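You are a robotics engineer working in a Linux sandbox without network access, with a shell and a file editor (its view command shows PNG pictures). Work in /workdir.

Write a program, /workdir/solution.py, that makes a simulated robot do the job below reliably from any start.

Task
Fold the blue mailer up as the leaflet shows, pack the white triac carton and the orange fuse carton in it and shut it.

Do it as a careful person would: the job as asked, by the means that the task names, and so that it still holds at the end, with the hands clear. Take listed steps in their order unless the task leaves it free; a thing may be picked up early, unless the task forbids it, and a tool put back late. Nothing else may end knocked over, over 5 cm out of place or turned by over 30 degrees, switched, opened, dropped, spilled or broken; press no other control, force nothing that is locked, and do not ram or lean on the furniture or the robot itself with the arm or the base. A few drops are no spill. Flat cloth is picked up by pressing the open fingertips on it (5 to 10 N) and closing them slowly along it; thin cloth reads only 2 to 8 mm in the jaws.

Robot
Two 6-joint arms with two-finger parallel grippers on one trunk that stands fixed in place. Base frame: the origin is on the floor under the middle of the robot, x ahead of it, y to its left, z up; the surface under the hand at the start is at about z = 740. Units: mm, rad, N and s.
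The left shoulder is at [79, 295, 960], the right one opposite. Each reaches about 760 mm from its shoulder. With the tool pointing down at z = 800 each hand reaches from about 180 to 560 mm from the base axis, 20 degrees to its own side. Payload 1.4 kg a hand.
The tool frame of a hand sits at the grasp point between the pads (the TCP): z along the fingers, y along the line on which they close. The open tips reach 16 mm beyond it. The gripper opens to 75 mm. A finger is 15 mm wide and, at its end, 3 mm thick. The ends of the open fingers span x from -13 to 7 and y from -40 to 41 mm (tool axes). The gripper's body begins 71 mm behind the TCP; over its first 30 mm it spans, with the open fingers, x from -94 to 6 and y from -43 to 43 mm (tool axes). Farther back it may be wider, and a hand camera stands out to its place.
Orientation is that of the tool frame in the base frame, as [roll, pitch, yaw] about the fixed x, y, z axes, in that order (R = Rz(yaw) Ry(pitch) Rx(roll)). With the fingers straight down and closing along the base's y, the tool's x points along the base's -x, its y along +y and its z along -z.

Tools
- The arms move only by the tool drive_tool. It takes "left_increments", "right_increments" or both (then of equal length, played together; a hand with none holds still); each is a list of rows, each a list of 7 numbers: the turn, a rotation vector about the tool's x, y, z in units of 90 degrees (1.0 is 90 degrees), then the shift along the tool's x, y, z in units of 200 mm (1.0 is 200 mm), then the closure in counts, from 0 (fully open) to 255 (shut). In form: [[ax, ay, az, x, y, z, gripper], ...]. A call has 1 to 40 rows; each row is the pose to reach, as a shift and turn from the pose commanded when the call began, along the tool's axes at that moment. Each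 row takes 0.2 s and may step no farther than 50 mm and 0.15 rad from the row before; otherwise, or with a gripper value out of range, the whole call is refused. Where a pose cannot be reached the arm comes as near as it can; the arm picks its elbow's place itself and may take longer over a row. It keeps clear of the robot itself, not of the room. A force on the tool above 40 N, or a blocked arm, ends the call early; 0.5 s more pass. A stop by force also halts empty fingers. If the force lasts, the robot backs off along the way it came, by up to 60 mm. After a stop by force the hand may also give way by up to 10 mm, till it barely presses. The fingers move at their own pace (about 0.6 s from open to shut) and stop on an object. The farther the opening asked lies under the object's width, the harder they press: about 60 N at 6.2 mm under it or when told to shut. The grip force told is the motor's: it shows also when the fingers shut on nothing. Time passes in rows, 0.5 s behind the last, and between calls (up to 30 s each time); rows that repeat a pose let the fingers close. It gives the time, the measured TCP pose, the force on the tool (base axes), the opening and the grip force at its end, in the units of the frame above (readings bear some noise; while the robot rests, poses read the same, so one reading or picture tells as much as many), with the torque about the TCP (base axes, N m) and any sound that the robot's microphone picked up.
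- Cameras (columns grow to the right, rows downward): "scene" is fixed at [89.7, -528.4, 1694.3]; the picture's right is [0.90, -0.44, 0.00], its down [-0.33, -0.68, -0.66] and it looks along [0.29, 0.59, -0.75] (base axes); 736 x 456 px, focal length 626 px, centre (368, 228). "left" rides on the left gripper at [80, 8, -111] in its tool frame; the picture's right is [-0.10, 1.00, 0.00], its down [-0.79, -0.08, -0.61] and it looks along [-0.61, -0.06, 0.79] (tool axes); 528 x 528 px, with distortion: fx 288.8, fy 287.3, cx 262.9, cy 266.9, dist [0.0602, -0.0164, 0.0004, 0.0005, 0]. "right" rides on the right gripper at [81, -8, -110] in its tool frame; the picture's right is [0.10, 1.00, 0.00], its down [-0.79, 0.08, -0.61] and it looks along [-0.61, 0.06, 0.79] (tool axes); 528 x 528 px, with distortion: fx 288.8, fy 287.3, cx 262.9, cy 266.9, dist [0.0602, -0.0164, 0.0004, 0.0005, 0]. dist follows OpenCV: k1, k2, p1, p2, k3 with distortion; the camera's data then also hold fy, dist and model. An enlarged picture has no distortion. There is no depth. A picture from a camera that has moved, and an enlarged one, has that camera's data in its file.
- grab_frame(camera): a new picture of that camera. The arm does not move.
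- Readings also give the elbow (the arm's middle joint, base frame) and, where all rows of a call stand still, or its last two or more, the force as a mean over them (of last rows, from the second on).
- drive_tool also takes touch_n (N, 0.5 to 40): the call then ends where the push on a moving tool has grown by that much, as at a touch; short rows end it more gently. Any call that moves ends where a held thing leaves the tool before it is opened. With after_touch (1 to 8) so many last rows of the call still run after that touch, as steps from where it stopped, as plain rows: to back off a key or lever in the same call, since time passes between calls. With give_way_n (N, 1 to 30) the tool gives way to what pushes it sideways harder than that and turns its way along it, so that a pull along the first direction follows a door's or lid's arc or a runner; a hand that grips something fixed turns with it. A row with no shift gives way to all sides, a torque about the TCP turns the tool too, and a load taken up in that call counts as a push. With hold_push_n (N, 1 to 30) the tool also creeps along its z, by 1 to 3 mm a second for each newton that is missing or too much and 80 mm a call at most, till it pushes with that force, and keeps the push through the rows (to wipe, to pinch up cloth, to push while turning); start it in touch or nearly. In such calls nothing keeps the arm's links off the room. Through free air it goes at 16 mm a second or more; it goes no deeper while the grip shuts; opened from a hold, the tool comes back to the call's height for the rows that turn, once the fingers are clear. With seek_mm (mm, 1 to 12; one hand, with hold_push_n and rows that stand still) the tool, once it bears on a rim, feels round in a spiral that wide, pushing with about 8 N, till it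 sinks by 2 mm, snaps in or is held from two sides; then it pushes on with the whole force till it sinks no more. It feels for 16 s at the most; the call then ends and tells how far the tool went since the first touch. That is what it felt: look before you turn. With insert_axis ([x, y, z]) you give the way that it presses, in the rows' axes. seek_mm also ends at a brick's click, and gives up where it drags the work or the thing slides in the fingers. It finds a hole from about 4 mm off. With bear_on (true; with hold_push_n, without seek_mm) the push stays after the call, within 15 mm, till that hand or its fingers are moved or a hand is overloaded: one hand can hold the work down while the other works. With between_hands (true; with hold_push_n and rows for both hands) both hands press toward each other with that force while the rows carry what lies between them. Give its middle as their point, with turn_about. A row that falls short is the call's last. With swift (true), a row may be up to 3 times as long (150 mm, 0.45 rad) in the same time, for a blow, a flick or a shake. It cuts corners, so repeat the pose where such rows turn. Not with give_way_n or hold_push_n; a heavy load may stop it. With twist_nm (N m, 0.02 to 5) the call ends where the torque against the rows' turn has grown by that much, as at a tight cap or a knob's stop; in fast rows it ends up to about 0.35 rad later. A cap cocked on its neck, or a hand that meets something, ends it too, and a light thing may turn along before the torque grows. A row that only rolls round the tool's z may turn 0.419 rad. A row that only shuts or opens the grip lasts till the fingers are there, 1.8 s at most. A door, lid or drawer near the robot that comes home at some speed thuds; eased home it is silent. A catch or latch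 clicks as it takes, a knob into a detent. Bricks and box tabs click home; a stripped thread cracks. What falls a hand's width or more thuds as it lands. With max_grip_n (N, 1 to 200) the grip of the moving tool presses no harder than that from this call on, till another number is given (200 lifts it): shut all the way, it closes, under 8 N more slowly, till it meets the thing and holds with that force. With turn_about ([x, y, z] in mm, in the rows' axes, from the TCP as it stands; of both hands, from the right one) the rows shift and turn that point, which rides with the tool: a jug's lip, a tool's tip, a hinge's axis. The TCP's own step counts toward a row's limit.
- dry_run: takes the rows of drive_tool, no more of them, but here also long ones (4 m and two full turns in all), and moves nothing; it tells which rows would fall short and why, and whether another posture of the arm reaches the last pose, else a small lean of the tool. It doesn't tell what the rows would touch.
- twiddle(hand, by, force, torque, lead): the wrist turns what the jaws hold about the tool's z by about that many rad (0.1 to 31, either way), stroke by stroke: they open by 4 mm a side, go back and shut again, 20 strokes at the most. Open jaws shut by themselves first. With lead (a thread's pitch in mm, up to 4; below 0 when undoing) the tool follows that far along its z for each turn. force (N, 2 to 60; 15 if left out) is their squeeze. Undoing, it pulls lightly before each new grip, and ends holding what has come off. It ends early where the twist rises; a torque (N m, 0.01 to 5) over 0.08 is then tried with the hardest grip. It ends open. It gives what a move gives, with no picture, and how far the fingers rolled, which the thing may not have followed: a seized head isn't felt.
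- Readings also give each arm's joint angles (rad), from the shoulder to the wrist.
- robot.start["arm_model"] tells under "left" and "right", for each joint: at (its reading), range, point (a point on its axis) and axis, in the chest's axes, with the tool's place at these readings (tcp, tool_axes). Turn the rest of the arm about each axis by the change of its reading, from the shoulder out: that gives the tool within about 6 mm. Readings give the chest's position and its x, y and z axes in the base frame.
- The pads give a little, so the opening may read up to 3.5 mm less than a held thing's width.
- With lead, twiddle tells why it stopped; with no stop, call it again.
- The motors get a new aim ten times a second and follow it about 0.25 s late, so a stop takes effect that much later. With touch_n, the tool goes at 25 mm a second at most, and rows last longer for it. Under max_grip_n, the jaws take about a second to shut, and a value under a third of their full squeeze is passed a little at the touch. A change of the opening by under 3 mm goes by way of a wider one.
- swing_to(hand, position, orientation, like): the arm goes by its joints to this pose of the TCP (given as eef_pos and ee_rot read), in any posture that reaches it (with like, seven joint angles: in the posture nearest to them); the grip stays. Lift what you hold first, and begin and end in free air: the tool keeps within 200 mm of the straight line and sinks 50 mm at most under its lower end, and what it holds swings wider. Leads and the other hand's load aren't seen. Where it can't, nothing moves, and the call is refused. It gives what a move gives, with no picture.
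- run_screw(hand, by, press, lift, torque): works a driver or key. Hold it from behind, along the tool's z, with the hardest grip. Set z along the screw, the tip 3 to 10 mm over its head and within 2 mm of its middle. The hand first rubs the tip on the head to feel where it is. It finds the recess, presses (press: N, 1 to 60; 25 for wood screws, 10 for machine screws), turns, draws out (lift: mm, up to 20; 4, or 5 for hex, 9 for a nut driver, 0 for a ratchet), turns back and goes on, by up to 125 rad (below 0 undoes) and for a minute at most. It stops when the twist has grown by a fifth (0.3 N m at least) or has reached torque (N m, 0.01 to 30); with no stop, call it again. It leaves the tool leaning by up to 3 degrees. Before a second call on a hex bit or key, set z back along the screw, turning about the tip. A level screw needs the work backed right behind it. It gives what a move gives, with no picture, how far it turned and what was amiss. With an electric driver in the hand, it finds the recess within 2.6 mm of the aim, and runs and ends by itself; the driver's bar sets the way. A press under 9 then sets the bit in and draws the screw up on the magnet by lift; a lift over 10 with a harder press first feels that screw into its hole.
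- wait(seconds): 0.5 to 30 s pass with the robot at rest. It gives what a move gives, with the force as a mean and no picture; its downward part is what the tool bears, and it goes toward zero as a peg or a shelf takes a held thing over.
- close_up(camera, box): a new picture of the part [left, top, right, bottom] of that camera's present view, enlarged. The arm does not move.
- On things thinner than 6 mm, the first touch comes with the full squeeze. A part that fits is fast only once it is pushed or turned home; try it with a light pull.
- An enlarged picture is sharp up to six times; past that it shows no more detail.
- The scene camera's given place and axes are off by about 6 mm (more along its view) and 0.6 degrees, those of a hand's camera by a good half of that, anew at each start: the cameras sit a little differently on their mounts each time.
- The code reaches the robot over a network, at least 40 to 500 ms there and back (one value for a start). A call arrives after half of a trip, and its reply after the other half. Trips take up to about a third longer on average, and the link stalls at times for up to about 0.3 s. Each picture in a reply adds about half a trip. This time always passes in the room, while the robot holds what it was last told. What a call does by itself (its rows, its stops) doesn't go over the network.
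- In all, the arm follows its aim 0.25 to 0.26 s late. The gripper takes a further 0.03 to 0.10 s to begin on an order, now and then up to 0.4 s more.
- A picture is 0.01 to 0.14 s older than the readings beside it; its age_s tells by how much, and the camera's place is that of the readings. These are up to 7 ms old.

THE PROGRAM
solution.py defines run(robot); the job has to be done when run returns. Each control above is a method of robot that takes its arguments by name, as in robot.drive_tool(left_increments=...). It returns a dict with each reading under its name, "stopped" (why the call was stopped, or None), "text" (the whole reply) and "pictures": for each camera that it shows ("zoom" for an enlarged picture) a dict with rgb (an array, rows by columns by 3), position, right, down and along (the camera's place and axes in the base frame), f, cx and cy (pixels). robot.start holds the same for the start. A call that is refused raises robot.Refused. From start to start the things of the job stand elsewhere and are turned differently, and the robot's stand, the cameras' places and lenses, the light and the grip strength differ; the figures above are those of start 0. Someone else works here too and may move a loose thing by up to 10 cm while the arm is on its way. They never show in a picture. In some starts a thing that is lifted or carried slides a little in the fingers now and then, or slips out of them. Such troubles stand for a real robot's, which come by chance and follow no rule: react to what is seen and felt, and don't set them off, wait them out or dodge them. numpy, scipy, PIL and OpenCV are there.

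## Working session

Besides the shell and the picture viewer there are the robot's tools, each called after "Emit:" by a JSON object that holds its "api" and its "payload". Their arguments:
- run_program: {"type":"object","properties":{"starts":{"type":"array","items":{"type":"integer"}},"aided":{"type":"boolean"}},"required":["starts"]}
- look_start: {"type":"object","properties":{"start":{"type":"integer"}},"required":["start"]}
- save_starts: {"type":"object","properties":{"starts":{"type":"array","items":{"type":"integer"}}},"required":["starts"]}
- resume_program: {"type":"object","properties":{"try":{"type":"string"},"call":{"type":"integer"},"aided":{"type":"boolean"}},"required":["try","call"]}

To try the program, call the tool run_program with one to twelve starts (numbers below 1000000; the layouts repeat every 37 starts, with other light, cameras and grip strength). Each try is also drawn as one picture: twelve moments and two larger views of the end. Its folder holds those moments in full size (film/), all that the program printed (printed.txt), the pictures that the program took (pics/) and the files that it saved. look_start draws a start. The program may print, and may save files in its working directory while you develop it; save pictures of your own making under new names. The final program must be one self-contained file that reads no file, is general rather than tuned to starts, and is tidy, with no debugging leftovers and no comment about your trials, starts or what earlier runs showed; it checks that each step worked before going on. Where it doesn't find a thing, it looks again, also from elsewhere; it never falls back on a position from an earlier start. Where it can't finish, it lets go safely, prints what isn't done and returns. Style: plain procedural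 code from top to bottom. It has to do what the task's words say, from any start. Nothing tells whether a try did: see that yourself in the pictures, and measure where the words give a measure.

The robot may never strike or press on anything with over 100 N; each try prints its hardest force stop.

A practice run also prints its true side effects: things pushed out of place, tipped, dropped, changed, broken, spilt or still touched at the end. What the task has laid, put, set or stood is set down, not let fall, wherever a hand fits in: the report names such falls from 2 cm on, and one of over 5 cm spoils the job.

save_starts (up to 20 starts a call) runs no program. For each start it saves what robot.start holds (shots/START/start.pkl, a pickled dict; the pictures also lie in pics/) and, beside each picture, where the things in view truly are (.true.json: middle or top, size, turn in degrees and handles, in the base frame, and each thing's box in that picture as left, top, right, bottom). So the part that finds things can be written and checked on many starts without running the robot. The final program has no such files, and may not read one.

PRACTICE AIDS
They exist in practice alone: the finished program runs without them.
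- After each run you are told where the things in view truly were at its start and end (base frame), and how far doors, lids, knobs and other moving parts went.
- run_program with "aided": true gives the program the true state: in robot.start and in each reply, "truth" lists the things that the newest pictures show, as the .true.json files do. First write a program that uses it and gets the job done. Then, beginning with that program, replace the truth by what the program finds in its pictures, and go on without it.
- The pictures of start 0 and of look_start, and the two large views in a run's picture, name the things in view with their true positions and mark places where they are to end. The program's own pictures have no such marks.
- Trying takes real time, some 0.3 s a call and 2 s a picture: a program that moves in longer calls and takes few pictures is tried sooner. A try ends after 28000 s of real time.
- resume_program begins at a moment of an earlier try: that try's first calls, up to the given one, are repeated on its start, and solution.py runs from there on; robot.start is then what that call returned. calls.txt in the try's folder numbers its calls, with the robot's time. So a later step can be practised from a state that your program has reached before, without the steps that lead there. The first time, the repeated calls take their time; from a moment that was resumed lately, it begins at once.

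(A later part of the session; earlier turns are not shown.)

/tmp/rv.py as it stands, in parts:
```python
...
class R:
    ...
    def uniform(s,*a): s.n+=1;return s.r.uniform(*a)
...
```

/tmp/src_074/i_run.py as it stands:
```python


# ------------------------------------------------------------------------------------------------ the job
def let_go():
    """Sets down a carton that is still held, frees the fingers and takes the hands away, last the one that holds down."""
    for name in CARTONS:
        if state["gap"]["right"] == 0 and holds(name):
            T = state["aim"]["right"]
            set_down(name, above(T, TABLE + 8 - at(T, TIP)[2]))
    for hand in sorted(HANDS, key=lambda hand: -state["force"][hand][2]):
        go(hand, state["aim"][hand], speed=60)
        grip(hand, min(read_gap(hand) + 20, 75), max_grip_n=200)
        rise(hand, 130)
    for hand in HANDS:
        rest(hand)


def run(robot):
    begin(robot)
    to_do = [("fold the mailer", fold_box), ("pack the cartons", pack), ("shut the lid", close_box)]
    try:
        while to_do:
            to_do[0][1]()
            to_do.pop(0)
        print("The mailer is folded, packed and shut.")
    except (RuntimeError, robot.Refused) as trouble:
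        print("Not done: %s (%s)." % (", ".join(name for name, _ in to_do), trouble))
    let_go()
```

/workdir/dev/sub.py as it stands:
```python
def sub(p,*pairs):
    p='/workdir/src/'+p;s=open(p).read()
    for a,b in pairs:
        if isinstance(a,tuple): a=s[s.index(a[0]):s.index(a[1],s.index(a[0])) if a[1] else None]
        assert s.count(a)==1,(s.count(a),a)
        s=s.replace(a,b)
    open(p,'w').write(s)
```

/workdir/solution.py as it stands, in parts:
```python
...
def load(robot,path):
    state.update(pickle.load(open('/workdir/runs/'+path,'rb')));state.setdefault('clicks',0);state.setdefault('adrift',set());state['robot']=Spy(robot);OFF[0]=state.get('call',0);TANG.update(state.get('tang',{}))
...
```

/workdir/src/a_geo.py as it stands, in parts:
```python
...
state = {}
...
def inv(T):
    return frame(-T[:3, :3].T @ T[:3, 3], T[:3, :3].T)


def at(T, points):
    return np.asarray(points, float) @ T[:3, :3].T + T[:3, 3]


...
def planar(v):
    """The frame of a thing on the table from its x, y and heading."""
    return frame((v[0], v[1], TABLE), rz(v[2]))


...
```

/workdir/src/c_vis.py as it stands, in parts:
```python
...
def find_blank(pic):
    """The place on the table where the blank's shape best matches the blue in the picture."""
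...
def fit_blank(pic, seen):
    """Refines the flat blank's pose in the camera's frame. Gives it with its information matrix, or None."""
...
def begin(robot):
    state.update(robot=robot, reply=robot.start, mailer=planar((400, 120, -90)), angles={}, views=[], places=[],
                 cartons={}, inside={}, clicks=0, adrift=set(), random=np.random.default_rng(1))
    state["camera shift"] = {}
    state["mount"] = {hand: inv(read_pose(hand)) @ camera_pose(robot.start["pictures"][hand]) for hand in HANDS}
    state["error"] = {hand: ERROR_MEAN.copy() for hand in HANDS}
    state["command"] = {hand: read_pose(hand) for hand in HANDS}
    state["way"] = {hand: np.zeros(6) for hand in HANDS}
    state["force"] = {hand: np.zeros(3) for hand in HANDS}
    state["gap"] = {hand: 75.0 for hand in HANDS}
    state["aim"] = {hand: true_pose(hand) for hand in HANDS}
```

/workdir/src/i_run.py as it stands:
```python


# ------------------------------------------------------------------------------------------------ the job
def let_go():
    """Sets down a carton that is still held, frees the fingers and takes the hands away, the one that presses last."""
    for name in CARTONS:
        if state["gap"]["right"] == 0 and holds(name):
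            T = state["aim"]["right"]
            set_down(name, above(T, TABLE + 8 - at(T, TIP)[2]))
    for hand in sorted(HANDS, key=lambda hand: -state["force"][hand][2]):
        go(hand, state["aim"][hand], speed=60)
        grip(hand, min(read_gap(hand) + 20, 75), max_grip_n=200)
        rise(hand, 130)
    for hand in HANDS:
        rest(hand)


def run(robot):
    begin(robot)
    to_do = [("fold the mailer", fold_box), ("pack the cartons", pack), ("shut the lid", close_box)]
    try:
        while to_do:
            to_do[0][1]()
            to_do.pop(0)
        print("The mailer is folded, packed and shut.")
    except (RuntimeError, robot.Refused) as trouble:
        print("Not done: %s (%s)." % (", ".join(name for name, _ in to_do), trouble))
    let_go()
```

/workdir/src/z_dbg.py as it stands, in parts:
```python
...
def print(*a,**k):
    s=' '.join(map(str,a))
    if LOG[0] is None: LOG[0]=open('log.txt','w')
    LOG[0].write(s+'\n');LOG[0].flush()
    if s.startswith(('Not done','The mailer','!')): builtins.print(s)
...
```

```bash
cd /workdir && sed -n 1,240p src/c_vis.py
```

```text
# ------------------------------------------------------------------------------------------------ pictures
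def camera_pose(pic):
    U, _, V = np.linalg.svd(np.array([pic["right"], pic["down"], pic["along"]], float).T)
    return frame(pic["position"], U @ V)


def project(pic, points):
    """Pixels of points given in the camera's own frame."""
    z = np.maximum(points[..., 2], 1.0)
    x, y = points[..., 0] / z, points[..., 1] / z
    k1, k2, p1, p2, _ = pic["dist"]
    r2 = np.minimum(x * x + y * y, 3.0)
    k = 1 + r2 * (k1 + k2 * r2)
    x, y = x * k + 2 * p1 * x * y + p2 * (r2 + 2 * x * x), y * k + 2 * p2 * x * y + p1 * (r2 + 2 * y * y)
    return np.stack([pic["f"] * x + pic["cx"], pic["fy"] * y + pic["cy"]], -1)


def shoot(hand):
    """A picture from a hand's camera, with its true pose and a smoothed copy that is NaN behind the gripper."""
    pic = dict(state["robot"].grab_frame(camera=hand)["pictures"][hand])
    mount = true_mount(hand, state["error"][hand])
    hidden = np.zeros(pic["rgb"].shape[:2], np.uint8)
    for points in fingers(read_gap(hand)):
        cv2.fillConvexPoly(hidden, cv2.convexHull(project(pic, at(inv(mount), points)).astype(np.int32)), 1)
    hidden[int(project(pic, at(inv(mount), (-95, 0, -60)))[1]):] = 1
    pic["image"] = cv2.GaussianBlur(pic["rgb"].astype(np.float32), (0, 0), 0.6)
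    pic["image"][cv2.dilate(hidden, np.ones((9, 9), np.uint8)) > 0] = np.nan
    pic["pose"], pic["hand"] = true_pose(hand) @ mount, hand
    pic["other hand"], pic["other gap"] = true_pose(other(hand)), read_gap(other(hand))
    return pic


def sample(image, uv):
    return cv2.remap(image, uv[..., 0].astype(np.float32), uv[..., 1].astype(np.float32), cv2.INTER_LINEAR,
                     borderMode=cv2.BORDER_CONSTANT, borderValue=(np.nan,) * 4)


def colours_at(pic, points):
    """The picture's colours at a grid of points in the base frame; NaN where it doesn't show them."""
    local = at(inv(pic["pose"]), points)
    return sample(pic["image"], np.where(local[..., 2:] > 20, project(pic, local), -9))


def table_grid(x, y, height=0.0):
    return np.stack(np.broadcast_arrays(np.asarray(x, float)[:, None], y, TABLE + height), -1)


def blueness(colours):
    return (colours[..., 2] - colours[..., 0]) / (colours[..., 2] + colours[..., 0] + 20)


def viewing(eye, target, edge):
    """The tool pose that has the camera at `eye`, on the side `edge` of the fingers, and the target well clear of
    them in the picture. All in the base frame."""
    R = axes(np.subtract(target, eye), edge) @ ry(16)
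    return frame(eye - R @ (80, 0, -111), R)


def edge_lines(pic, seen, points, ways, outward):
    """Pixels of edge points and the picture's normals there, on the side that `outward` points to."""
    uv = project(pic, at(seen, points))
    t = project(pic, at(seen, points + 0.5 * ways)) - uv
    n = unit(np.stack([t[:, 1], -t[:, 0]], -1) + 1e-9)
    out = project(pic, at(seen, points + 0.5 * outward)) - uv
    return uv, n * np.where(np.sum(n * out, -1) < 0, -1, 1)[:, None]


def best_offsets(score, offsets):
    """Place and height of each row's peak."""
    score = np.nan_to_num(score)
    rows, i = np.arange(len(score)), np.clip(score.argmax(1), 1, score.shape[1] - 2)
    a, b, c = score[rows, i - 1], score[rows, i], score[rows, i + 1]
    return offsets[i] + (offsets[1] - offsets[0]) * np.clip(0.5 * (a - c) / np.minimum(a - 2 * b + c, -1e-6), -1, 1), b


# ------------------------------------------------------------------------------------------------ the flat blank
def find_blank(pic):
    """The place on the table where the blank's shape best matches the blue in the picture."""
    x, y, near = np.arange(100, 900, 6), np.arange(-500, 600, 6), np.arange(-330, 331, 6)
    blue = blueness(colours_at(pic, table_grid(x, y)))
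    vote = np.float32(blue > 0.18) - np.float32(blue < 0.1)
    best = (-np.inf, None)
    for heading in range(-180, 180, 6):
        inside = np.uint8(panel_at(table_grid(near, near) @ rz(heading)) > 0)
        shape = 2.0 * inside - cv2.dilate(inside, np.ones((13, 13), np.uint8))
        score = cv2.filter2D(vote, -1, shape, borderType=cv2.BORDER_CONSTANT)
        i, j = np.unravel_index(score.argmax(), score.shape)
        best = max(best, (score[i, j], (x[i], y[j], heading)))
    return planar(best[1])


def fit_blank(pic, seen):
    """Refines the flat blank's pose in the camera's frame. Gives it with its information matrix, or None."""
    for reach in (40, 30, 20, 12, 8, 5, 4, 3):
        uv, n = edge_lines(pic, seen, BLANK_POINTS, np.cross(UP, BLANK_NORMALS), BLANK_NORMALS)
        s = np.arange(-reach - 3, reach + 3.1, 0.5)
        c = sample(pic["image"], uv[:, None] + n[:, None] * s[:, None])
        excess, light, blue = c[..., 2] - c[..., 0], c.max(-1), blueness(c)
        score = ((excess[:, 5:-7] - excess[:, 7:-5]) * (blue[:, :-12] > 0.12) * (blue[:, 12:] < 0.1)
                 * (light[:, 12:] > 0.6 * light[:, :-12]) * np.exp(-(s[6:-6] / reach) ** 2 / 2))
        offset, height = best_offsets(score, s[6:-6])
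        ok = (height > 5) & (at(seen, BLANK_POINTS)[:, 2] > 20)
        if ok.sum() < 30:
            return None
        goal = (uv + n * offset[:, None])[ok]

        def misses(v):
            across = np.sum((project(pic, at(twist(v) @ seen, BLANK_POINTS[ok])) - goal) * n[ok], -1)
            return np.r_[across, v[:3] * reach / 300]

        fit = least_squares(misses, np.zeros(6), loss="cauchy", f_scale=max(0.5, reach / 8),
                            x_scale=[1, 1, 1, 0.005, 0.005, 0.005])
        seen = twist(fit.x) @ seen
    good = np.abs(fit.fun[:-3]) < 1
    return (seen, fit.jac.T @ fit.jac) if good.sum() > 80 and good.mean() > 0.75 else None


def fit_mount(pics):
    """How far the camera lies off its given place, from the outline of the open fingers in its pictures."""
    pic, mount = pics[0], state["mount"][pics[0]["hand"]]
    points, ways, outward = [], [], []
    for s in (-1, 1):
        for line, out in (([(7, 23.3, -52), (7, 7.0, -13), (7, 1.8, 16)], (0, s, 0)),
                          ([(7, 1.8, 15.8), (7, 0.8, 15.8)], (0, 0, 1)),
                          ([(7, 0.8, 16), (-4, 0, 16), (-20, 0.4, -1), (-43, 2.2, -25)], (0, -s, 0))):
            p, way = along_edges((np.array(line) + (0, 37.5, 0)) * (1, s, 1), 0.6 if out[2] else 2.5, False)
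            points, ways, outward = points + [p], ways + [way], outward + [np.tile(out, (len(p), 1))]
    points, ways, outward = np.vstack(points), np.vstack(ways), np.vstack(outward)
    image = np.percentile([p["rgb"].max(-1) for p in pics], 80, axis=0)
    image = cv2.GaussianBlur(np.minimum(image, np.percentile(image[150:260], 30)).astype(np.float32), (0, 0), 0.7)
    shift = np.zeros(3)
    for reach in (20, 14, 8, 4, 3):
        uv, n = edge_lines(pic, inv(frame(shift) @ mount), points, ways, outward)
        s = np.arange(-reach - 1, reach + 1.1, 0.5)
        c = sample(image, uv[:, None] + n[:, None] * s[:, None])
        offset, height = best_offsets(c[:, 4:] - c[:, :-4], s[2:-2])
        ok = height > 0.4 * np.median(height)
        goal = (uv + n * offset[:, None])[ok]
        shift = least_squares(
            lambda v: np.sum((project(pic, at(inv(frame(v) @ mount), points[ok])) - goal) * n[ok], -1),
            shift, loss="cauchy", f_scale=max(0.5, reach / 8)).x
    return shift


# ------------------------------------------------------------------------------------------------ calibration
def solve_errors():
    """Fits both arms' errors and the blank's places to all the views so far. Gives each view's misfit."""
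    views, n = state["views"], len(ERROR_MEAN)

    def unpack(v):
        return {"left": v[:n], "right": v[n:2 * n]}, [planar(place) for place in v[2 * n:].reshape(-1, 3)]

    def misses(v):
        (errors, places), out = unpack(v), []
        mounts = {hand: true_mount(hand, errors[hand]) for hand in HANDS}
        for view in views:
            hand = view["hand"]
            camera = bent_pose(hand, view["joints"], errors[hand]) @ mounts[hand]
            D = inv(camera) @ places[view["place"]] @ inv(view["seen"])
            out.append(view["weight"] @ np.r_[D[:3, 3], rotvec(D[:3, :3])])
        for hand in HANDS:
            out.append((errors[hand] - ERROR_MEAN) / ERROR_SPREAD)
            if hand in state["camera shift"]:
                out.append((errors[hand][11:14] - state["camera shift"][hand]) / 0.25)
        return np.concatenate(out)

    start = np.concatenate([state["error"][hand] for hand in HANDS] + [planar_values(T) for T in state["places"]])
    fit = least_squares(misses, start, loss="soft_l1", f_scale=2, max_nfev=12)
    motors = {hand: motor_joints(hand, state["aim"][hand])[0] for hand in HANDS}
    state["error"], state["places"] = unpack(fit.x)
    state["aim"] = {hand: bent_pose(hand, q + droop(hand, q), state["error"][hand]) for hand, q in motors.items()}
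    state["mailer"] = state["places"][-1]
    for view in views:
        error = state["error"][view["hand"]]
        view["pose"] = bent_pose(view["hand"], view["joints"], error) @ true_mount(view["hand"], error)
    return np.linalg.norm(fit.fun[:6 * len(views)].reshape(-1, 6), axis=1)


def view_blank(hand):
    """Adds a view of the blank at its latest place to the calibration. Tells whether the blank was seen."""
    pic = shoot(hand)
    fit = fit_blank(pic, inv(pic["pose"]) @ state["mailer"]) or fit_blank(pic, inv(pic["pose"]) @ find_blank(pic))
    if fit:
        seen, information = fit
        spread = np.linalg.inv(information) * 0.3 ** 2 + np.diag([0.35] * 3 + [0.0015] * 3) ** 2
        place = len(state["places"]) - 1
        if all(view["place"] != place for view in state["views"]):
            state["mailer"] = state["places"][place] = planar(planar_values(pic["pose"] @ seen))
        state["views"].append(dict(pic, joints=bent_joints(hand), seen=seen, place=place,
                                   weight=np.linalg.cholesky(np.linalg.inv(spread)).T))
    return bool(fit)


def rise(hand, height=110):
    lack = TABLE + height - at(state["aim"][hand], TIP)[2]
    if lack > 0:
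        go(hand, above(state["aim"][hand], lack), speed=200, dwell=0)


def rest(hand):
    """Takes a hand up and out to its side."""
    rise(hand)
    travel(hand, frame((260, -420 * OUT[hand], 920), DOWN), gap=75)


def look_at(hand, x, y, distance=330):
    """Takes a hand to where its camera looks at a spot of the table, as steeply as the arm allows."""
    rise(hand)
    target = np.array([x, y, TABLE])
    ahead = unit((target - FOOT[hand]) * (1, 1, 0))
    for slope in range(16, 70, 3):
        T = viewing(target + distance * (cos(slope) * UP - sin(slope) * ahead), target, -ahead)
        if reachable(hand, T, 0.1):
            break
    travel(hand, T, gap=75)


def overview(hand):
    """Looks over the table from high up, at one spot after another, till the blank is seen."""
    for x, y in ((420, 120), (380, 0), (380, 240), (520, 120), (300, 120)):
        look_at(hand, x, y)
        if view_blank(hand):
            return
    raise RuntimeError("the flat mailer was not found")


def random_view(hand):
    """A pose over the blank, with a chance lean and roll, that shows the blank and that the hand can go to."""
    rng = state["random"]
    while True:
        tip = at(state["mailer"], rng.uniform((-200, -120, 70), (200, 120, 150)))
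        lean = rng.normal(0, 25, 2)
        T = frame(tip, rx(lean[0]) @ ry(lean[1]) @ rz(rng.uniform(-110, 110)) @ DOWN)
        camera = inv(state["mailer"]) @ T @ state["mount"][hand]
        ray = camera[:3, :3] @ unit((0, -0.35, 1))
        x, y, _ = camera[:3, 3] - ray * camera[2, 3] / min(ray[2], -0.01)
        if (np.hypot(*lean) < 50 and ray[2] < -0.4 and abs(x) < 130 and abs(y - 30) < 110
                and tip[0] > 230 and at(T, (-44, 0, -166))[0] > 260
                and all(reachable(hand, between(state["aim"][hand], T, t), 0.08) for t in np.linspace(1, 0.2, 9))):
            return T
```

```bash
cd /workdir && cp -r src /tmp/src_078 && python3 - <<'EOF'
exec(open('dev/sub.py').read())
sub('c_vis.py',
 ('mailer=planar((400, 120, -90)), angles={}, views=[], places=[],\n                 cartons={}, inside={}, clicks=0,',
  'mailer=None, angles={}, views=[], places=[], cartons={}, inside={},\n                 clicks=0,'),
 ('''    fit = fit_blank(pic, inv(pic["pose"]) @ state["mailer"]) or fit_blank(pic, inv(pic["pose"]) @ find_blank(pic))
''','''    fit = None if state["mailer"] is None else fit_blank(pic, inv(pic["pose"]) @ state["mailer"])
    fit = fit or fit_blank(pic, inv(pic["pose"]) @ find_blank(pic))
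'''),
 ('''    while True:
        tip = at(state["mailer"], rng.uniform(''','''    for _ in range(3000):
        tip = at(state["mailer"], rng.uniform('''),
 ('''np.linspace(1, 0.2, 9))):
            return T
''','''np.linspace(1, 0.2, 9))):
            return T
    return state["aim"][hand]
'''))
sub('i_run.py',
 ('''    to_do = [("fold the mailer", fold_box), ("pack the cartons", pack), ("shut the lid", close_box)]
''','''    to_do = [("fold the mailer", fold_box), ("pack the cartons", pack), ("shut the lid", close_box)]
    troubles = (RuntimeError, ValueError, IndexError, robot.Refused)
'''),
 ('''    except (RuntimeError, robot.Refused) as trouble:
        print("Not done: %s (%s)." % (", ".join(name for name, _ in to_do), trouble))
    let_go()''','''    except troubles as trouble:
        print("Not done: %s (%s)." % (", ".join(name for name, _ in to_do), trouble))
    try:
        let_go()
    except troubles as trouble:
        print("Not done: take the hands clear (%s)." % trouble)'''))
EOF
grep -n 'state\["mailer"\]\|"mailer"' src/a_geo.py src/b_mot.py; cat src/b_mot.py; tail -25 src/i_run.py
```

```text
src/b_mot.py:158:            goal, push = within_reach(hand, goal), state["mailer"][:3, :3] @ push
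src/b_mot.py:205:    return state["mailer"] @ frame(np.asarray(tip, float) - R @ point, R)
src/b_mot.py:214:    return frame(state["mailer"][:3, :3] @ v) @ T
src/b_mot.py:226:    return inv(state["mailer"]) @ true_pose(hand)
# ------------------------------------------------------------------------------------------------ read and true poses
# An arm's errors: shift and tilt of its foot, six joint offsets, then shift and turn of its camera.
ERROR_MEAN = np.array([0, 0, 0, 0, -0.8, 0, 0, 0, 0, 0, 0, 0, 0, 0, 0, 0, 0.0])
ERROR_SPREAD = np.array([7, 2, 2, 0.4, 0.7, 1.0, 0.6, 0.5, 2, 1.5, 2, 3, 3, 3, 0.35, 0.35, 0.35])
LINK_WEIGHTS = ((1, (20, 0, 132), 15.0), (2, (150, 0, 324), 10.0), (3, (265, 0, 290), 5.0), (5, (265, 0, 190), 9.0))
SAG = np.radians([0, 0.04, 0.04, 0.28, 0.1, 0])  # for each N m, unseen by the motors
SLACK = np.radians([0, 0.02, 0, 0.15, 0.12, 0])
WIND_UP = np.radians([0.13, 0.03, 0.01, 0.02, 0.05, 0.04])  # lag of a link behind its motor
STICTION = np.radians([0.28, 0.68, 0.52, 0.4, 0.41, 0.4])  # lag of a motor behind its command
STIFFNESS = np.array([80, 80, 80, 11, 11, 11.0])  # N m/rad


def read_pose(hand):
    reply = state["reply"]
    return frame(reply[hand + "_eef_pos"], Rot.from_euler("xyz", reply[hand + "_ee_rot"]).as_matrix())


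def read_gap(hand):
    return state["reply"][hand + "_finger_gap"]


def droop(hand, q):
    """How far each joint bends under the arm's weight."""
    frames = link_frames(hand, q)
    torque = np.zeros(6)
    for i in range(1, 5):
        point, axis = at(frames[i], JOINT_POINT[i]), frames[i][:3, :3] @ JOINT_AXIS[i]
        for link, centre, weight in LINK_WEIGHTS:
            if link >= i:
                arm = at(frames[link], centre) - point
                torque[i] += weight * (axis[1] * arm[0] - axis[0] * arm[1]) / 1000
    return SAG * torque + SLACK * np.tanh(torque / 0.1)


def foot_error(hand, error):
    return frame(FOOT[hand] + error[:3], rx(error[3]) @ ry(error[4])) @ frame(-FOOT[hand])


def bent_joints(hand):
    q = joints_for(hand, read_pose(hand))[0]
    return q + droop(hand, q) - WIND_UP * state["way"][hand]


def bent_pose(hand, q, error):
    return foot_error(hand, error) @ forward(hand, q + np.radians(error[5:11]))


def true_pose(hand):
    return bent_pose(hand, bent_joints(hand), state["error"][hand])


def true_mount(hand, error):
    """The hand camera's pose in the tool frame."""
    return frame(error[11:14]) @ state["mount"][hand] @ twist(np.r_[0, 0, 0, np.radians(error[14:17])])


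def motor_joints(hand, T):
    """The joint readings at which the tool truly has the pose T, and their margin to the limits."""
    error = state["error"][hand]
    q, margin = joints_for(hand, inv(foot_error(hand, error)) @ T)
    q = q - np.radians(error[5:11]) - droop(hand, q)
    return q, min(margin, np.min(q - JOINT_LOW), np.min(JOINT_HIGH - q))


def reachable(hand, T, margin=0.03):
    return motor_joints(hand, T)[1] > margin


def within_reach(hand, T):
    """The pose, leaned about the fingertips by as little as it takes for the arm to reach it."""
    for _ in range(15):
        if reachable(hand, T):
            return T
        T = max((about(at(T, TIP), axis, 2) @ T for axis in np.vstack([np.eye(3), -np.eye(3)])),
                key=lambda leaned: motor_joints(hand, leaned)[1])
    raise RuntimeError("the %s hand cannot reach %s" % (hand, np.round(T[:3, 3])))


# ------------------------------------------------------------------------------------------------ moving
def between(A, B, t):
    """The pose part of the way from A to B, with the fingertips on a straight line."""
    R = A[:3, :3] @ cv2.Rodrigues(t * rotvec(A[:3, :3].T @ B[:3, :3]))[0]
    return frame((1 - t) * at(A, TIP) + t * at(B, TIP) - R @ TIP, R)


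def rows_needed(A, B, step, turn_step):
    return int(np.ceil(max(np.linalg.norm(at(B, TIP) - at(A, TIP)) / step,
                           np.linalg.norm(rotvec(A[:3, :3].T @ B[:3, :3])) / turn_step, 0.5)))


def increment(start, T, gap):
    step = inv(start) @ T
    return [*(rotvec(step[:3, :3]) / (np.pi / 2)).tolist(), *(step[:3, 3] / 200).tolist(),
            float(np.clip(255 * (1 - gap / 75), 0, 255))]


def send(commands, **options):
    """Plays a list of (commanded pose, opening) for each hand that moves. Tells whether it got to the end."""
    rows = {hand: [(state["command"][hand], state["gap"][hand])] for hand in commands}
    for k in range(max(len(stops) for stops in commands.values())):
        steps = {hand: (rows[hand][-1][0], *stops[min(k, len(stops) - 1)]) for hand, stops in commands.items()}
        n = max(rows_needed(A, B, 42, 0.14) for A, B, _ in steps.values())
        for hand, (A, B, gap) in steps.items():
            rows[hand] += [(between(A, B, (i + 1) / n), gap) for i in range(n)]
    total = max(len(stops) for stops in rows.values())
    for first in range(1, total, 40):
        call, before = {}, {hand: read_pose(hand) for hand in HANDS}
        for hand in commands:
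            part = rows[hand][first:first + 40]
            call[hand + "_increments"] = [increment(state["command"][hand], T, gap) for T, gap in part]
            state["command"][hand], state["gap"][hand] = part[-1]
        reply = state["reply"] = state["robot"].drive_tool(**call, **options)
        state["clicks"] += reply["text"].count("click")
        short = re.search(r"row (\d+): .*?short by ([\d.]+) mm", reply["text"])
        if reply["stopped"]:
            done = min(first - 1 + int(re.search(r"\d+|$", reply["stopped"])[0] or 1), total - 1)
            rest = {hand: rows[hand][done:] if hand in commands else [(state["command"][hand], state["gap"][hand])]
                    for hand in HANDS}
            state["command"] = {hand: read_pose(hand) if hand in commands else before[hand] for hand in HANDS}
            state["adrift"] = set(HANDS)
            if "left the tool" in reply["stopped"]:
                # Card that shifts between the fingers ends a call and slackens both arms: take up the load and go on.
                return send({hand: [(between(state["command"][hand], stops[0][0], t), stops[0][1]) for t in (0.3, 0.6)]
                             + stops for hand, stops in rest.items()}, **options)
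        elif short:
            for hand in commands:
                (A, _), (B, _) = rows[hand][first - 2 + int(short[1]):][:2]
                step = np.linalg.norm(B[:3, 3] - A[:3, 3]) + 1e-6
                state["command"][hand] = between(B, A, min(float(short[2]) / step, 1))
                state["adrift"].add(hand)
        if reply["stopped"] or short:
            for hand in HANDS if reply["stopped"] else commands:
                state["aim"][hand], state["force"][hand] = true_pose(hand), np.zeros(3)
            return False
    return True


def settle_command(hand):
    """A stop leaves the commanded pose known only roughly; in free air, an absolute move makes it exact again."""
    T = state["command"][hand]
    try:
        state["reply"] = state["robot"].swing_to(
            hand=hand, position=T[:3, 3].tolist(), orientation=Rot.from_matrix(T[:3, :3]).as_euler("xyz").tolist(),
            like=state["reply"][hand + "_joint angles"])
        state["adrift"].discard(hand)
    except state["robot"].Refused:
        pass


def move(paths, speed=150, dwell=1):
    """Takes the hands through lists of true poses at about `speed` mm/s. A pose may come in a tuple with the force
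    (mailer frame) that the fingertips are to exert there, and after that the opening."""
    commands = {}
    for hand, stops in paths.items():
        rows, T, force, gap = [], state["aim"][hand], state["force"][hand], state["gap"][hand]
        for stop in stops:
            goal, push, opening = (*stop, gap)[:3] if isinstance(stop, tuple) else (stop, NO_FORCE, gap)
            goal, push = within_reach(hand, goal), state["mailer"][:3, :3] @ push
            n = max(rows_needed(T, goal, speed * 0.2, min(0.12, speed * 0.002)),
                    int(np.linalg.norm(push - force) / 4), int(abs(opening - gap) / (speed * 0.2)))
            notches = max(1, int(abs(opening - gap) / 4))
            rows += [(between(T, goal, t), force + t * (push - force),
                      gap + round(t * notches) / notches * (opening - gap)) for t in np.arange(1, n + 1) / n]
            T, force, gap = goal, push, opening
        last, way, commands[hand] = motor_joints(hand, state["aim"][hand])[0], state["way"][hand], []
        for T, force, gap in rows + rows[-1:] * dwell:
            q = motor_joints(hand, T)[0]
            way = np.clip(way + (q - last) / np.radians(0.12), -1, 1)
            lead = way * (STICTION + WIND_UP) + levers(hand, q) @ force / STIFFNESS
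            commands[hand].append((forward(hand, q + lead), gap))
            last = q
        state["aim"][hand], state["force"][hand], state["way"][hand] = T, force, way
    return send(commands)


def go(hand, *stops, speed=150, dwell=1, gap=None):
    """Moves one hand; with `gap` its fingers go to that opening as it sets out."""
    if gap is not None:
        state["gap"][hand] = gap
    return move({hand: stops}, speed, dwell)


def travel(hand, T, speed=200, dwell=2, gap=None):
    """Takes the fingertips straight to a pose while the hand turns the way that its joints allow."""
    if hand in state["adrift"]:
        settle_command(hand)
    A = state["aim"][hand]
    first, last = joints_for(hand, A)[0], joints_for(hand, within_reach(hand, T))[0]
    n = rows_needed(A, T, 120, 0.5) + int(abs(last[5] - first[5]))
    stops = []
    for t in np.arange(1, n) / n:
        R = forward(hand, first + t * (last - first))[:3, :3]
        stops.append(frame((1 - t) * at(A, TIP) + t * at(T, TIP) - R @ TIP, R))
    if not go(hand, *stops, T, speed=speed, dwell=dwell, gap=gap):
        settle_command(hand)
        go(hand, T, speed=speed, dwell=dwell)


def grip(hand, gap, rows=4, **options):
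    return send({hand: [(state["command"][hand], gap)] * rows}, **options)


def pose(tip, R, point=TIP):
    """The tool pose with this orientation that puts a point of the tool at `tip`, both in the mailer's frame."""
    return state["mailer"] @ frame(np.asarray(tip, float) - R @ point, R)


def tool(tip, lean=(0, 0), edge=0):
    """A pose whose hand leans toward the mailer's x and y, with its straight edge facing front (0) or right (90)."""
    return pose(tip, axes((*-np.tan(np.radians(lean)), -1), (sin(edge), -cos(edge), 0)))


def shifted(T, v):
    return frame(state["mailer"][:3, :3] @ v) @ T


def above(T, height):
    return frame(height * UP) @ T


def backed_off(T, distance):
    return T @ frame((0, 0, -distance))


def in_mailer(hand):
    return inv(state["mailer"]) @ true_pose(hand)


            T = state["aim"]["right"]
            set_down(name, above(T, TABLE + 8 - at(T, TIP)[2]))
    for hand in sorted(HANDS, key=lambda hand: -state["force"][hand][2]):
        go(hand, state["aim"][hand], speed=60)
        grip(hand, min(read_gap(hand) + 20, 75), max_grip_n=200)
        rise(hand, 130)
    for hand in HANDS:
        rest(hand)


def run(robot):
    begin(robot)
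    to_do = [("fold the mailer", fold_box), ("pack the cartons", pack), ("shut the lid", close_box)]
    troubles = (RuntimeError, ValueError, IndexError, robot.Refused)
    try:
        while to_do:
            to_do[0][1]()
            to_do.pop(0)
        print("The mailer is folded, packed and shut.")
    except troubles as trouble:
        print("Not done: %s (%s)." % (", ".join(name for name, _ in to_do), trouble))
    try:
        let_go()
    except troubles as trouble:
        print("Not done: take the hands clear (%s)." % trouble)
```

```bash
cd /workdir && python3 - <<'EOF'
exec(open('dev/sub.py').read())
sub('c_vis.py',
 ('mailer=None, angles={}, views=[], places=[], cartons={}, inside={},\n                 clicks=0,',
  'mailer=np.eye(4), angles={}, views=[], places=[], cartons={},\n                 inside={}, clicks=0,'),
 ('''    fit = None if state["mailer"] is None else fit_blank(pic, inv(pic["pose"]) @ state["mailer"])
''','''    fit = fit_blank(pic, inv(pic["pose"]) @ state["mailer"]) if state["views"] else None
'''))
EOF
./build.sh final; wc -l solution.py; awk 'length>120' solution.py; grep -n "print(\|open(\|truth\|pickle\|np.save" solution.py; sed -n '/^def begin/,/^$/p' solution.py; ls runs/078_start20/pics | head -8; ls dev; cat src/z_dbg.py
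```

```text
2034 solution.py
2028:        print("The mailer is folded, packed and shut.")
2030:        print("Not done: %s (%s)." % (", ".join(name for name, _ in to_do), trouble))
2034:        print("Not done: take the hands clear (%s)." % trouble)
def begin(robot):
    state.update(robot=robot, reply=robot.start, mailer=np.eye(4), angles={}, views=[], places=[], cartons={},
                 inside={}, clicks=0, adrift=set(), random=np.random.default_rng(1))
    state["camera shift"] = {}
    state["mount"] = {hand: inv(read_pose(hand)) @ camera_pose(robot.start["pictures"][hand]) for hand in HANDS}
    state["error"] = {hand: ERROR_MEAN.copy() for hand in HANDS}
    state["command"] = {hand: read_pose(hand) for hand in HANDS}
    state["way"] = {hand: np.zeros(6) for hand in HANDS}
    state["force"] = {hand: np.zeros(3) for hand in HANDS}
    state["gap"] = {hand: 75.0 for hand in HANDS}
    state["aim"] = {hand: true_pose(hand) for hand in HANDS}

000_left.json
000_left.png
000_right.json
000_right.png
000_scene.json
000_scene.png
004_left.json
004_left.png
base0.py
cal.pkl
cal0.py
cal2.pkl
check.py
cover.py
dbg.py
drift.py
dry.py
dry2.py
esttab.py
exp.py
exp_scoop.py
final.py
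fing.pkl
flat.py
geo.py
kin0.py
layouts.pkl
lib0.py
lidtab.py
locktab.py
mot.py
mv0.py
off.py
parkmap.py
parksim.py
rect.py
shots.py
shw.py
sides0.py
sidetab.py
stats.py
sub.py
sweeptab.py
t1.py
t10.py
t11.py
t12.py
t13.py
t14.py
t2.py
t3.py
t4.py
t5.py
t6.py
t7.py
t8.py
t9.py
track.py
vis.py
walls0.py
z_dry3.py
z_full.py
# ======== development hooks
import pickle, sys, os, time
from PIL import Image
np.set_printoptions(precision=1,suppress=True,linewidth=200)
OFF=[0];TRU={};SHOTS=[0];VERBOSE=[True];LASTTRUTH=[[]]
def callno(): return state['robot']._n-1+OFF[0]
def truth(n,r=None): return next((t for t in (r or {}).get('truth',LASTTRUTH[0]) if t['name']==n),None)
def tname(n): return n[12:].replace(' wall','').replace('wall ','').replace('lid wing','wing').replace('tuck ','')
def short(n): return n.replace('left ','L').replace('right ','R').replace(' ear','E')
TANG={}
def changes(r):
    out=[]
    for t in sorted(r.get('truth',[]),key=lambda t:t['name']):
        if 'now' in t and 'mailer' in t['name']:
            n=tname(t['name']);TANG[n]=t['now']
            if abs(t['now']-TRU.get(n,0))>1.5: out.append('%s=%.0f'%(short(n),t['now']));TRU[n]=t['now']
        elif t['name']=='blue mailer' or 'carton' in t['name']:
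            v=np.array([*t['centre'],t['yaw'],t['tilt']]);TANG[t['name']]=v
            if t['name'] not in TRU or np.abs(v-TRU[t['name']]).max()>1.5: out.append('%s%s'%(t['name'].split()[0],v.astype(int).tolist()));TRU[t['name']]=v
    return ' '.join(out)
def felt(hand):
    q = joints_for(hand, read_pose(hand))[0]
    lag = joints_for(hand, state["command"][hand])[0] - q - state["way"][hand] * STICTION
    give = levers(hand, q) / STIFFNESS[:, None]
    return state["mailer"][:3, :3].T @ np.linalg.lstsq(give / STICTION[:, None], lag / STICTION, rcond=None)[0]
def where():
    f=sys._getframe(2)
    while f.f_code.co_name in ('go','move','_move','grip','send','<lambda>','shoot','travel','rise'): f=f.f_back
    return '%s:%d'%(f.f_code.co_name,f.f_lineno)
class Spy:
    def __init__(s,robot): s.r=robot;s.start=robot.start;s.Refused=robot.Refused;s.tag=''
    @property
    def _n(s): return s.r._n
    def __getattr__(s,name):
        def call(**k):
            r=getattr(s.r,name)(**k)
            if 'truth' in r: LASTTRUTH[0]=r['truth']
            ex=[l for l in r['text'].split('\n') if l.startswith(('heard','stopped')) or 'short by' in l or 'leant' in l]
            if ex: print('   NOTE #%d'%callno(),[e[:150] for e in ex])
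            if name=='grab_frame':
                c=changes(r)
                if c: print('      ',c)
            return r
        return call
_move=move;_grip=grip;_shoot=shoot
def tell(hands):
    s='%s #%d'%(where(),callno())
    for h in hands:
        Mi=inv(state['mailer']);tip=at(Mi@true_pose(h),TIP);aim=at(Mi@state['aim'][h],TIP)
        s+=' %s %s off %s F %s g%.1f/%.0f'%(h[0],np.round(tip).astype(int),np.round(tip-aim).astype(int),np.round(felt(h)).astype(int),read_gap(h),state['reply'][h+'_finger_force'])
    c=changes(state['reply'])
    if VERBOSE[0] is True or (VERBOSE[0] and s.split(':')[0] in VERBOSE[0]): print(s,c)
    elif c: print('      ',c)
def move(paths,*a,**k):
    ok=_move(paths,*a,**k);tell(paths);return ok
def grip(hand,*a,**k):
    ok=_grip(hand,*a,**k);tell([hand]);return ok
def shoot(hand):
    pic=_shoot(hand);SHOTS[0]+=1
    d={k:v for k,v in pic.items() if k!='image'};d['hidden']=np.packbits(np.isnan(pic['image'][...,0]))
    d.update(truth=LASTTRUTH[0],tang=dict(TANG),mailer=state['mailer'],angles=dict(state['angles']),where=where(),call=callno(),joints=bent_joints(hand),table=state.get('table'),offset=state.get('offset'))
    pickle.dump(d,open('shot%03d.pkl'%callno(),'wb'));return pic
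def save(tag):
    if tag=='laid': mark_offset()
    state['call']=callno();state['tang']=dict(TANG)
    slim={k:v for k,v in state.items() if k not in('robot',)}
    if tag not in ('cal',): slim['views']=[]
    pickle.dump(slim,open('state_%s.pkl'%tag,'wb'));print('SAVED',tag,'call',callno(),'t',state['reply']['time_s'])
def load(robot,path):
    state.update(pickle.load(open('/workdir/runs/'+path,'rb')));state.setdefault('clicks',0);state.setdefault('adrift',set());state['robot']=Spy(robot);OFF[0]=state.get('call',0);TANG.update(state.get('tang',{}))
def peek():
    return state['robot'].grab_frame(camera='scene')
NS=[0]
def snap(tag,P=(0,0,30),half=170):
    p=peek()['pictures']['scene'];c=at(inv(camera_pose(p))@state['mailer'],P);uv=c[:2]/c[2]*p['f']+(p['cx'],p['cy']);w=half*p['f']/c[2]
    r=state['robot'].close_up(camera='scene',box=[int(uv[0]-w*1.6),int(uv[1]-w),int(uv[0]+w*1.6),int(uv[1]+w)]);NS[0]+=1
    im=r['pictures']['zoom']['rgb'];Image.fromarray(np.clip(im*min(2,200/np.percentile(im,90)),0,255).astype(np.uint8)).save('s%02d_%s.png'%(NS[0],tag))
_measure=measure
def measure(pic,folded):
    before=planar_values(state['mailer']);ok=_measure(pic,folded)
    s='  MEASURE #%d %s %s moved %s %s'%(callno(),pic['hand'][0],ok,planar_values(state['mailer'])-before,{short(n):round(state['angles'].get(n,0)) for n in folded})
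    if state.get('offset') is not None and 'blue mailer' in TANG:
        s+=' err %s'%planar_values(inv(state['offset']@planar(TANG['blue mailer'][[0,1,3]]))@state['mailer'])
    print(s);return ok
_ear_angle=ear_angle
def ear_angle(pic,hand,wall):
    a=_ear_angle(pic,hand,wall);print('  EAR',hand,wall,a,TANG.get(hand+' '+wall+' ear'));return a
def mark_offset():
    if 'truth' not in peek(): return
    state['offset']=state['mailer']@inv(planar(TANG['blue mailer'][[0,1,3]]))
import builtins
LOG=[None]
def print(*a,**k):
    s=' '.join(map(str,a))
    if LOG[0] is None: LOG[0]=open('log.txt','w')
    LOG[0].write(s+'\n');LOG[0].flush()
    if s.startswith(('Not done','The mailer','!')): builtins.print(s)
_run=run;_pack=pack;_close=close_box
def pack(): save('box');_pack();save('packed')
_persist=persist;_lif=lid_in_fingers;_fold_side=fold_side
TAGS={'<lambda>':'laid','fold_front':'front','fold_back':'walls','fold_ears':'ears','fold_wing':'wing'}
def persist(c,step,*a):
    _persist(c,step,*a)
    if step.__name__ in TAGS: save(TAGS[step.__name__]+''.join(a))
def lid_in_fingers():
    v=_lif();print("      est",np.round(v),at(in_mailer("right"),TIP));return v
```

```bash
cd /workdir && cat > dev/t15.py <<'EOF'
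import sys,glob,pickle,numpy as np,cv2
sys.path.insert(0,'/workdir')
import solution as S
bad=0;n=0
for d in sorted(glob.glob('runs/07[0-8]_start*'))+sorted(glob.glob('runs/06[0-9]_start*')):
    fs=sorted(glob.glob(d+'/shot*.pkl'))
    if not fs: continue
    p=pickle.load(open(fs[0],'rb'))
    if not p['where'].startswith('view_blank') or p['call']>6: continue
    im=cv2.GaussianBlur(p['rgb'].astype(np.float32),(0,0),0.6)
    hid=np.unpackbits(p['hidden'])[:im.shape[0]*im.shape[1]].reshape(im.shape[:2])>0
    im[hid]=np.nan;p['image']=im
    f0=S.fit_blank(p,S.inv(p['pose'])@p['mailer'])
    f=S.fit_blank(p,S.inv(p['pose'])@S.find_blank(p))
    n+=1
    if not f: bad+=1;print(d,'no fit; old guess:',bool(f0))
    elif f0:
        e=np.abs(f[0]-f0[0]).max()
        if e>1: print(d,'differs',e)
print(n,bad)
EOF
time python3 dev/t15.py
```

```text
82 0
real	0m18.604s
user	0m18.485s
sys	0m0.084s
```

Emit:
{"api": "run_program", "payload": {"starts": [26,27,28,29,30,31,32,33,34,35,36], "aided": false}}

```text
start 26: the program ran to its end; ended at 877 s after 460 calls; force stops 0; side effects: none; picture: runs/079_start26/film.png
truly, at the start (base frame, mm): blue mailer middle [393.0, 93.0, 741.0], turned -92.0 degrees; white triac carton middle [537.0, -96.0, 749.0], turned -145.0 degrees; blue mailer inside top [397.0, 93.0, 743.0], turned -92.0 degrees; orange fuse carton middle [649.0, -184.0, 749.0], turned -113.0 degrees; blue mailer front wall middle [307.0, 96.0, 741.0], turned to -0.0 degrees (shut 90.0, open 0.0); blue mailer left front ear middle [313.0, 211.0, 741.0], turned to -0.0 degrees (shut 90.0, open 0.0); blue mailer left outer wall middle [398.0, 217.0, 741.0], turned to -0.0 degrees (shut 90.0, open 0.0); blue mailer left wall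 top middle [400.0, 251.0, 741.0], turned to 0.0 degrees (shut 90.0, open 0.0); blue mailer right front ear middle [303.0, -18.0, 741.0], turned to -0.0 degrees (shut 90.0, open 0.0); scrap tray middle [385.0, -405.0, 751.0], turned -90.0 degrees; blue mailer left inner wall middle [401.0, 284.0, 741.0], turned to 0.0 degrees (shut 90.0, open 0.0); blue mailer back wall middle [480.0, 89.0, 741.0], turned to -0.0 degrees (shut 90.0, open 0.0); blue mailer right outer wall middle [388.0, -31.0, 741.0], turned to -0.0 degrees (shut 90.0, open 0.0); blue mailer left back ear middle [484.0, 204.0, 741.0], turned to 0.0 degrees (shut 90.0, open 0.0); blue mailer right wall top middle [387.0, -65.0, 741.0], turned to 0.0 degrees (shut 90.0, open 0.0); cartridge fuse middle [419.0, -580.0, 751.0], turned -90.0 degrees
truly, at the end (base frame, mm): white triac carton middle [394.0, 161.0, 752.0], turned -172.0 degrees; scrap tray middle [385.0, -405.0, 751.0], turned -90.0 degrees; blue mailer left wall top middle [381.0, 217.0, 803.0], turned to 80.6 degrees (shut 90.0, open 0.0); blue mailer left front ear middle [348.0, 212.0, 772.0], turned to 89.5 degrees (shut 90.0, open 0.0); blue mailer left outer wall middle [380.0, 220.0, 772.0], turned to 89.6 degrees (shut 90.0, open 0.0); cartridge fuse middle [419.0, -580.0, 751.0], turned -90.0 degrees; scorched processor middle [385.0, -225.0, 757.0], turned -90.0 degrees; blue mailer left inner wall middle [381.0, 213.0, 774.0], turned to 98.6 degrees (shut 90.0, open 0.0); blue mailer left lid wing middle [382.0, 208.0, 778.0], turned to 91.6 degrees (shut 90.0, open 0.0); chip stand middle [385.0, -225.0, 747.0], turned -90.0 degrees; fuse rest middle [440.0, -580.0, 745.0], turned -90.0 degrees; cartridge fuse middle [463.0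, -580.0, 751.0], turned -90.0 degrees; red thumb nut middle [553.0, -370.0, 790.0], turned -90.0 degrees; ring choke middle [415.0, -650.0, 746.0], turned -90.0 degrees; finned cooler middle [553.0, -320.0, 780.0], turned -90.0 degrees; processor middle [553.0, -320.0, 764.0], turned -90.0 degrees
truly, parts that move: blue mailer front wall turns from 90 (shut) to 0 (open) degrees: -0 at the start, -0 to 145.6 on the way, 86.9 at the end; blue mailer left front ear turns from 90 (shut) to 0 (open) degrees: -0 at the start, -25.7 to 153.1 on the way, 89.5 at the end; blue mailer left outer wall turns from 90 (shut) to 0 (open) degrees: -0 at the start, -0 to 90.4 on the way, 89.6 at the end; blue mailer left wall top turns from 90 (shut) to 0 (open) degrees: 0 at the start, 0 to 98.4 on the way, 80.6 at the end; blue mailer right front ear turns from 90 (shut) to 0 (open) degrees: -0 at the start, -18.1 to 153.5 on the way, 89.5 at the end; blue mailer left inner wall turns from 90 (shut) to 0 (open) degrees: 0 at the start, 0 to 111.1 on the way, 98.6 at the end; blue mailer back wall turns from 90 (shut) to 0 (open) degrees: -0 at the start, -0 to 148 on the way, 91.3 at the end; blue mailer right outer wall turns from 90 (shut) to 0 (open) degrees: -0 at the start, -0 to 90.4 on the way, 89.6 at the end
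The mailer is folded, packed and shut.

start 27: the program ran to its end; ended at 1001 s after 487 calls; force stops 0; side effects: none; picture: runs/079_start27/film.png
truly, at the start (base frame, mm): blue mailer middle [416.0, 265.0, 741.0], turned -96.0 degrees; white triac carton middle [571.0, -48.0, 749.0], turned 171.0 degrees; blue mailer inside top [420.0, 264.0, 743.0], turned -96.0 degrees; orange fuse carton middle [415.0, -94.0, 749.0], turned 87.0 degrees; blue mailer front wall middle [330.0, 274.0, 741.0], turned to 0.0 degrees (shut 90.0, open 0.0); scrap tray middle [335.0, -355.0, 751.0], turned -90.0 degrees; blue mailer right front ear middle [318.0, 160.0, 741.0], turned to -0.0 degrees (shut 90.0, open 0.0); blue mailer left front ear middle [344.0, 388.0, 742.0], turned to -0.0 degrees (shut 90.0, open 0.0); cartridge fuse middle [369.0, -530.0, 751.0], turned -90.0 degrees; blue mailer right outer wall middle [402.0, 141.0, 741.0], turned to -0.0 degrees (shut 90.0, open 0.0); blue mailer left outer wall middle [431.0, 388.0, 742.0], turned to -0.0 degrees (shut 90.0, open 0.0); fuse rest middle [390.0, -530.0, 745.0], turned -90.0 degrees; cartridge fuse middle [413.0, -530.0, 751.0], turned -90.0 degrees; blue mailer back wall middle [503.0, 255.0, 741.0], turned to -0.0 degrees (shut 90.0, open 0.0); red thumb nut middle [503.0, -320.0, 790.0], turned -90.0 degrees; blue mailer right wall top middle [399.0, 108.0, 741.0], turned to -0.0 degrees (shut 90.0, open 0.0)
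truly, at the end (base frame, mm): white triac carton middle [395.0, 156.0, 752.0], turned -174.0 degrees; scrap tray middle [335.0, -355.0, 751.0], turned -90.0 degrees; cartridge fuse middle [369.0, -530.0, 751.0], turned -90.0 degrees; fuse rest middle [390.0, -530.0, 745.0], turned -90.0 degrees; cartridge fuse middle [413.0, -530.0, 751.0], turned -90.0 degrees; blue mailer left wall top middle [385.0, 213.0, 803.0], turned to 80.9 degrees (shut 90.0, open 0.0); ring choke middle [365.0, -600.0, 746.0], turned -90.0 degrees; blue mailer left front ear middle [352.0, 210.0, 772.0], turned to 89.5 degrees (shut 90.0, open 0.0); blue mailer left outer wall middle [385.0, 217.0, 772.0], turned to 89.6 degrees (shut 90.0, open 0.0); blue mailer left inner wall middle [386.0, 210.0, 774.0], turned to 98.4 degrees (shut 90.0, open 0.0); red thumb nut middle [503.0, -320.0, 790.0], turned -90.0 degrees; blue mailer left lid wing middle [387.0, 205.0, 778.0], turned to 91.0 degrees (shut 90.0, open 0.0); ring choke middle [425.0, -600.0, 746.0], turned -90.0 degrees; scorched processor middle [335.0, -175.0, 757.0], turned -90.0 degrees; chip stand middle [335.0, -175.0, 747.0], turned -90.0 degrees; triac module middle [365.0, -665.0, 757.0], turned -90.0 degrees
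truly, parts that move: blue mailer front wall turns from 90 (shut) to 0 (open) degrees: 0 at the start, 0 to 145.9 on the way, 86.9 at the end; blue mailer right front ear turns from 90 (shut) to 0 (open) degrees: -0 at the start, -19.7 to 151.4 on the way, 89.5 at the end; blue mailer left front ear turns from 90 (shut) to 0 (open) degrees: -0 at the start, -26.7 to 153.3 on the way, 89.5 at the end; blue mailer right outer wall turns from 90 (shut) to 0 (open) degrees: -0 at the start, -0 to 90.4 on the way, 89.6 at the end; blue mailer left outer wall turns from 90 (shut) to 0 (open) degrees: -0 at the start, -0 to 90.4 on the way, 89.6 at the end; blue mailer back wall turns from 90 (shut) to 0 (open) degrees: -0 at the start, -0 to 148 on the way, 91.3 at the end; blue mailer right wall top turns from 90 (shut) to 0 (open) degrees: -0 at the start, -0 to 98.2 on the way, 82.8 at the end; blue mailer right inner wall turns from 90 (shut) to 0 (open) degrees: -0 at the start, -0 to 110.1 on the way, 96.5 at the end
The mailer is folded, packed and shut.

start 28: the program ran to its end; ended at 888 s after 454 calls; force stops 0; side effects: none; picture: runs/079_start28/film.png
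truly, at the start (base frame, mm): blue mailer middle [420.0, 33.0, 741.0], turned -90.0 degrees; white triac carton middle [425.0, -270.0, 749.0], turned -179.0 degrees; blue mailer inside top [424.0, 33.0, 743.0], turned -90.0 degrees; orange fuse carton middle [333.0, -269.0, 749.0], turned -91.0 degrees; blue mailer right inner wall middle [421.0, -158.0, 741.0], turned to 0.0 degrees (shut 90.0, open 0.0); blue mailer right wall top middle [421.0, -125.0, 741.0], turned to 0.0 degrees (shut 90.0, open 0.0); blue mailer right front ear middle [335.0, -82.0, 741.0], turned to -0.0 degrees (shut 90.0, open 0.0); scorched processor middle [335.0, -375.0, 757.0], turned -90.0 degrees; blue mailer right outer wall middle [421.0, -91.0, 741.0], turned to -0.0 degrees (shut 90.0, open 0.0); chip stand middle [335.0, -375.0, 747.0], turned -90.0 degrees; blue mailer left inner wall middle [419.0, 224.0, 741.0], turned to 0.0 degrees (shut 90.0, open 0.0); blue mailer right back ear middle [507.0, -81.0, 741.0], turned to 0.0 degrees (shut 90.0, open 0.0); red thumb nut middle [503.0, -420.0, 790.0], turned -90.0 degrees; blue mailer front wall middle [334.0, 33.0, 741.0], turned to 0.0 degrees (shut 90.0, open 0.0); blue mailer left wall top middle [419.0, 191.0, 741.0], turned to 0.0 degrees (shut 90.0, open 0.0); finned cooler middle [503.0, -470.0, 780.0], turned -90.0 degrees
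truly, at the end (base frame, mm): white triac carton middle [398.0, 142.0, 752.0], turned -173.0 degrees; scorched processor middle [335.0, -375.0, 757.0], turned -90.0 degrees; chip stand middle [335.0, -375.0, 747.0], turned -90.0 degrees; scrap tray middle [335.0, -555.0, 751.0], turned -90.0 degrees; red thumb nut middle [503.0, -420.0, 790.0], turned -90.0 degrees; finned cooler middle [503.0, -470.0, 780.0], turned -90.0 degrees; blue mailer left wall top middle [387.0, 199.0, 803.0], turned to 80.4 degrees (shut 90.0, open 0.0); red thumb nut middle [503.0, -520.0, 790.0], turned -90.0 degrees; processor middle [503.0, -470.0, 764.0], turned -90.0 degrees; blue mailer left front ear middle [354.0, 196.0, 772.0], turned to 89.5 degrees (shut 90.0, open 0.0); mainboard middle [495.0, -470.0, 760.0], turned -90.0 degrees; blue mailer left outer wall middle [387.0, 203.0, 772.0], turned to 89.6 degrees (shut 90.0, open 0.0); blue mailer left inner wall middle [387.0, 196.0, 774.0], turned to 98.8 degrees (shut 90.0, open 0.0); blue mailer left lid wing middle [389.0, 190.0, 778.0], turned to 93.1 degrees (shut 90.0, open 0.0); blue mailer front wall middle [339.0, 103.0, 772.0], turned to 86.9 degrees (shut 90.0, open 0.0); blue mailer tuck flap middle [343.0, 104.0, 771.0], turned to 88.4 degrees (shut 90.0, open 0.0)
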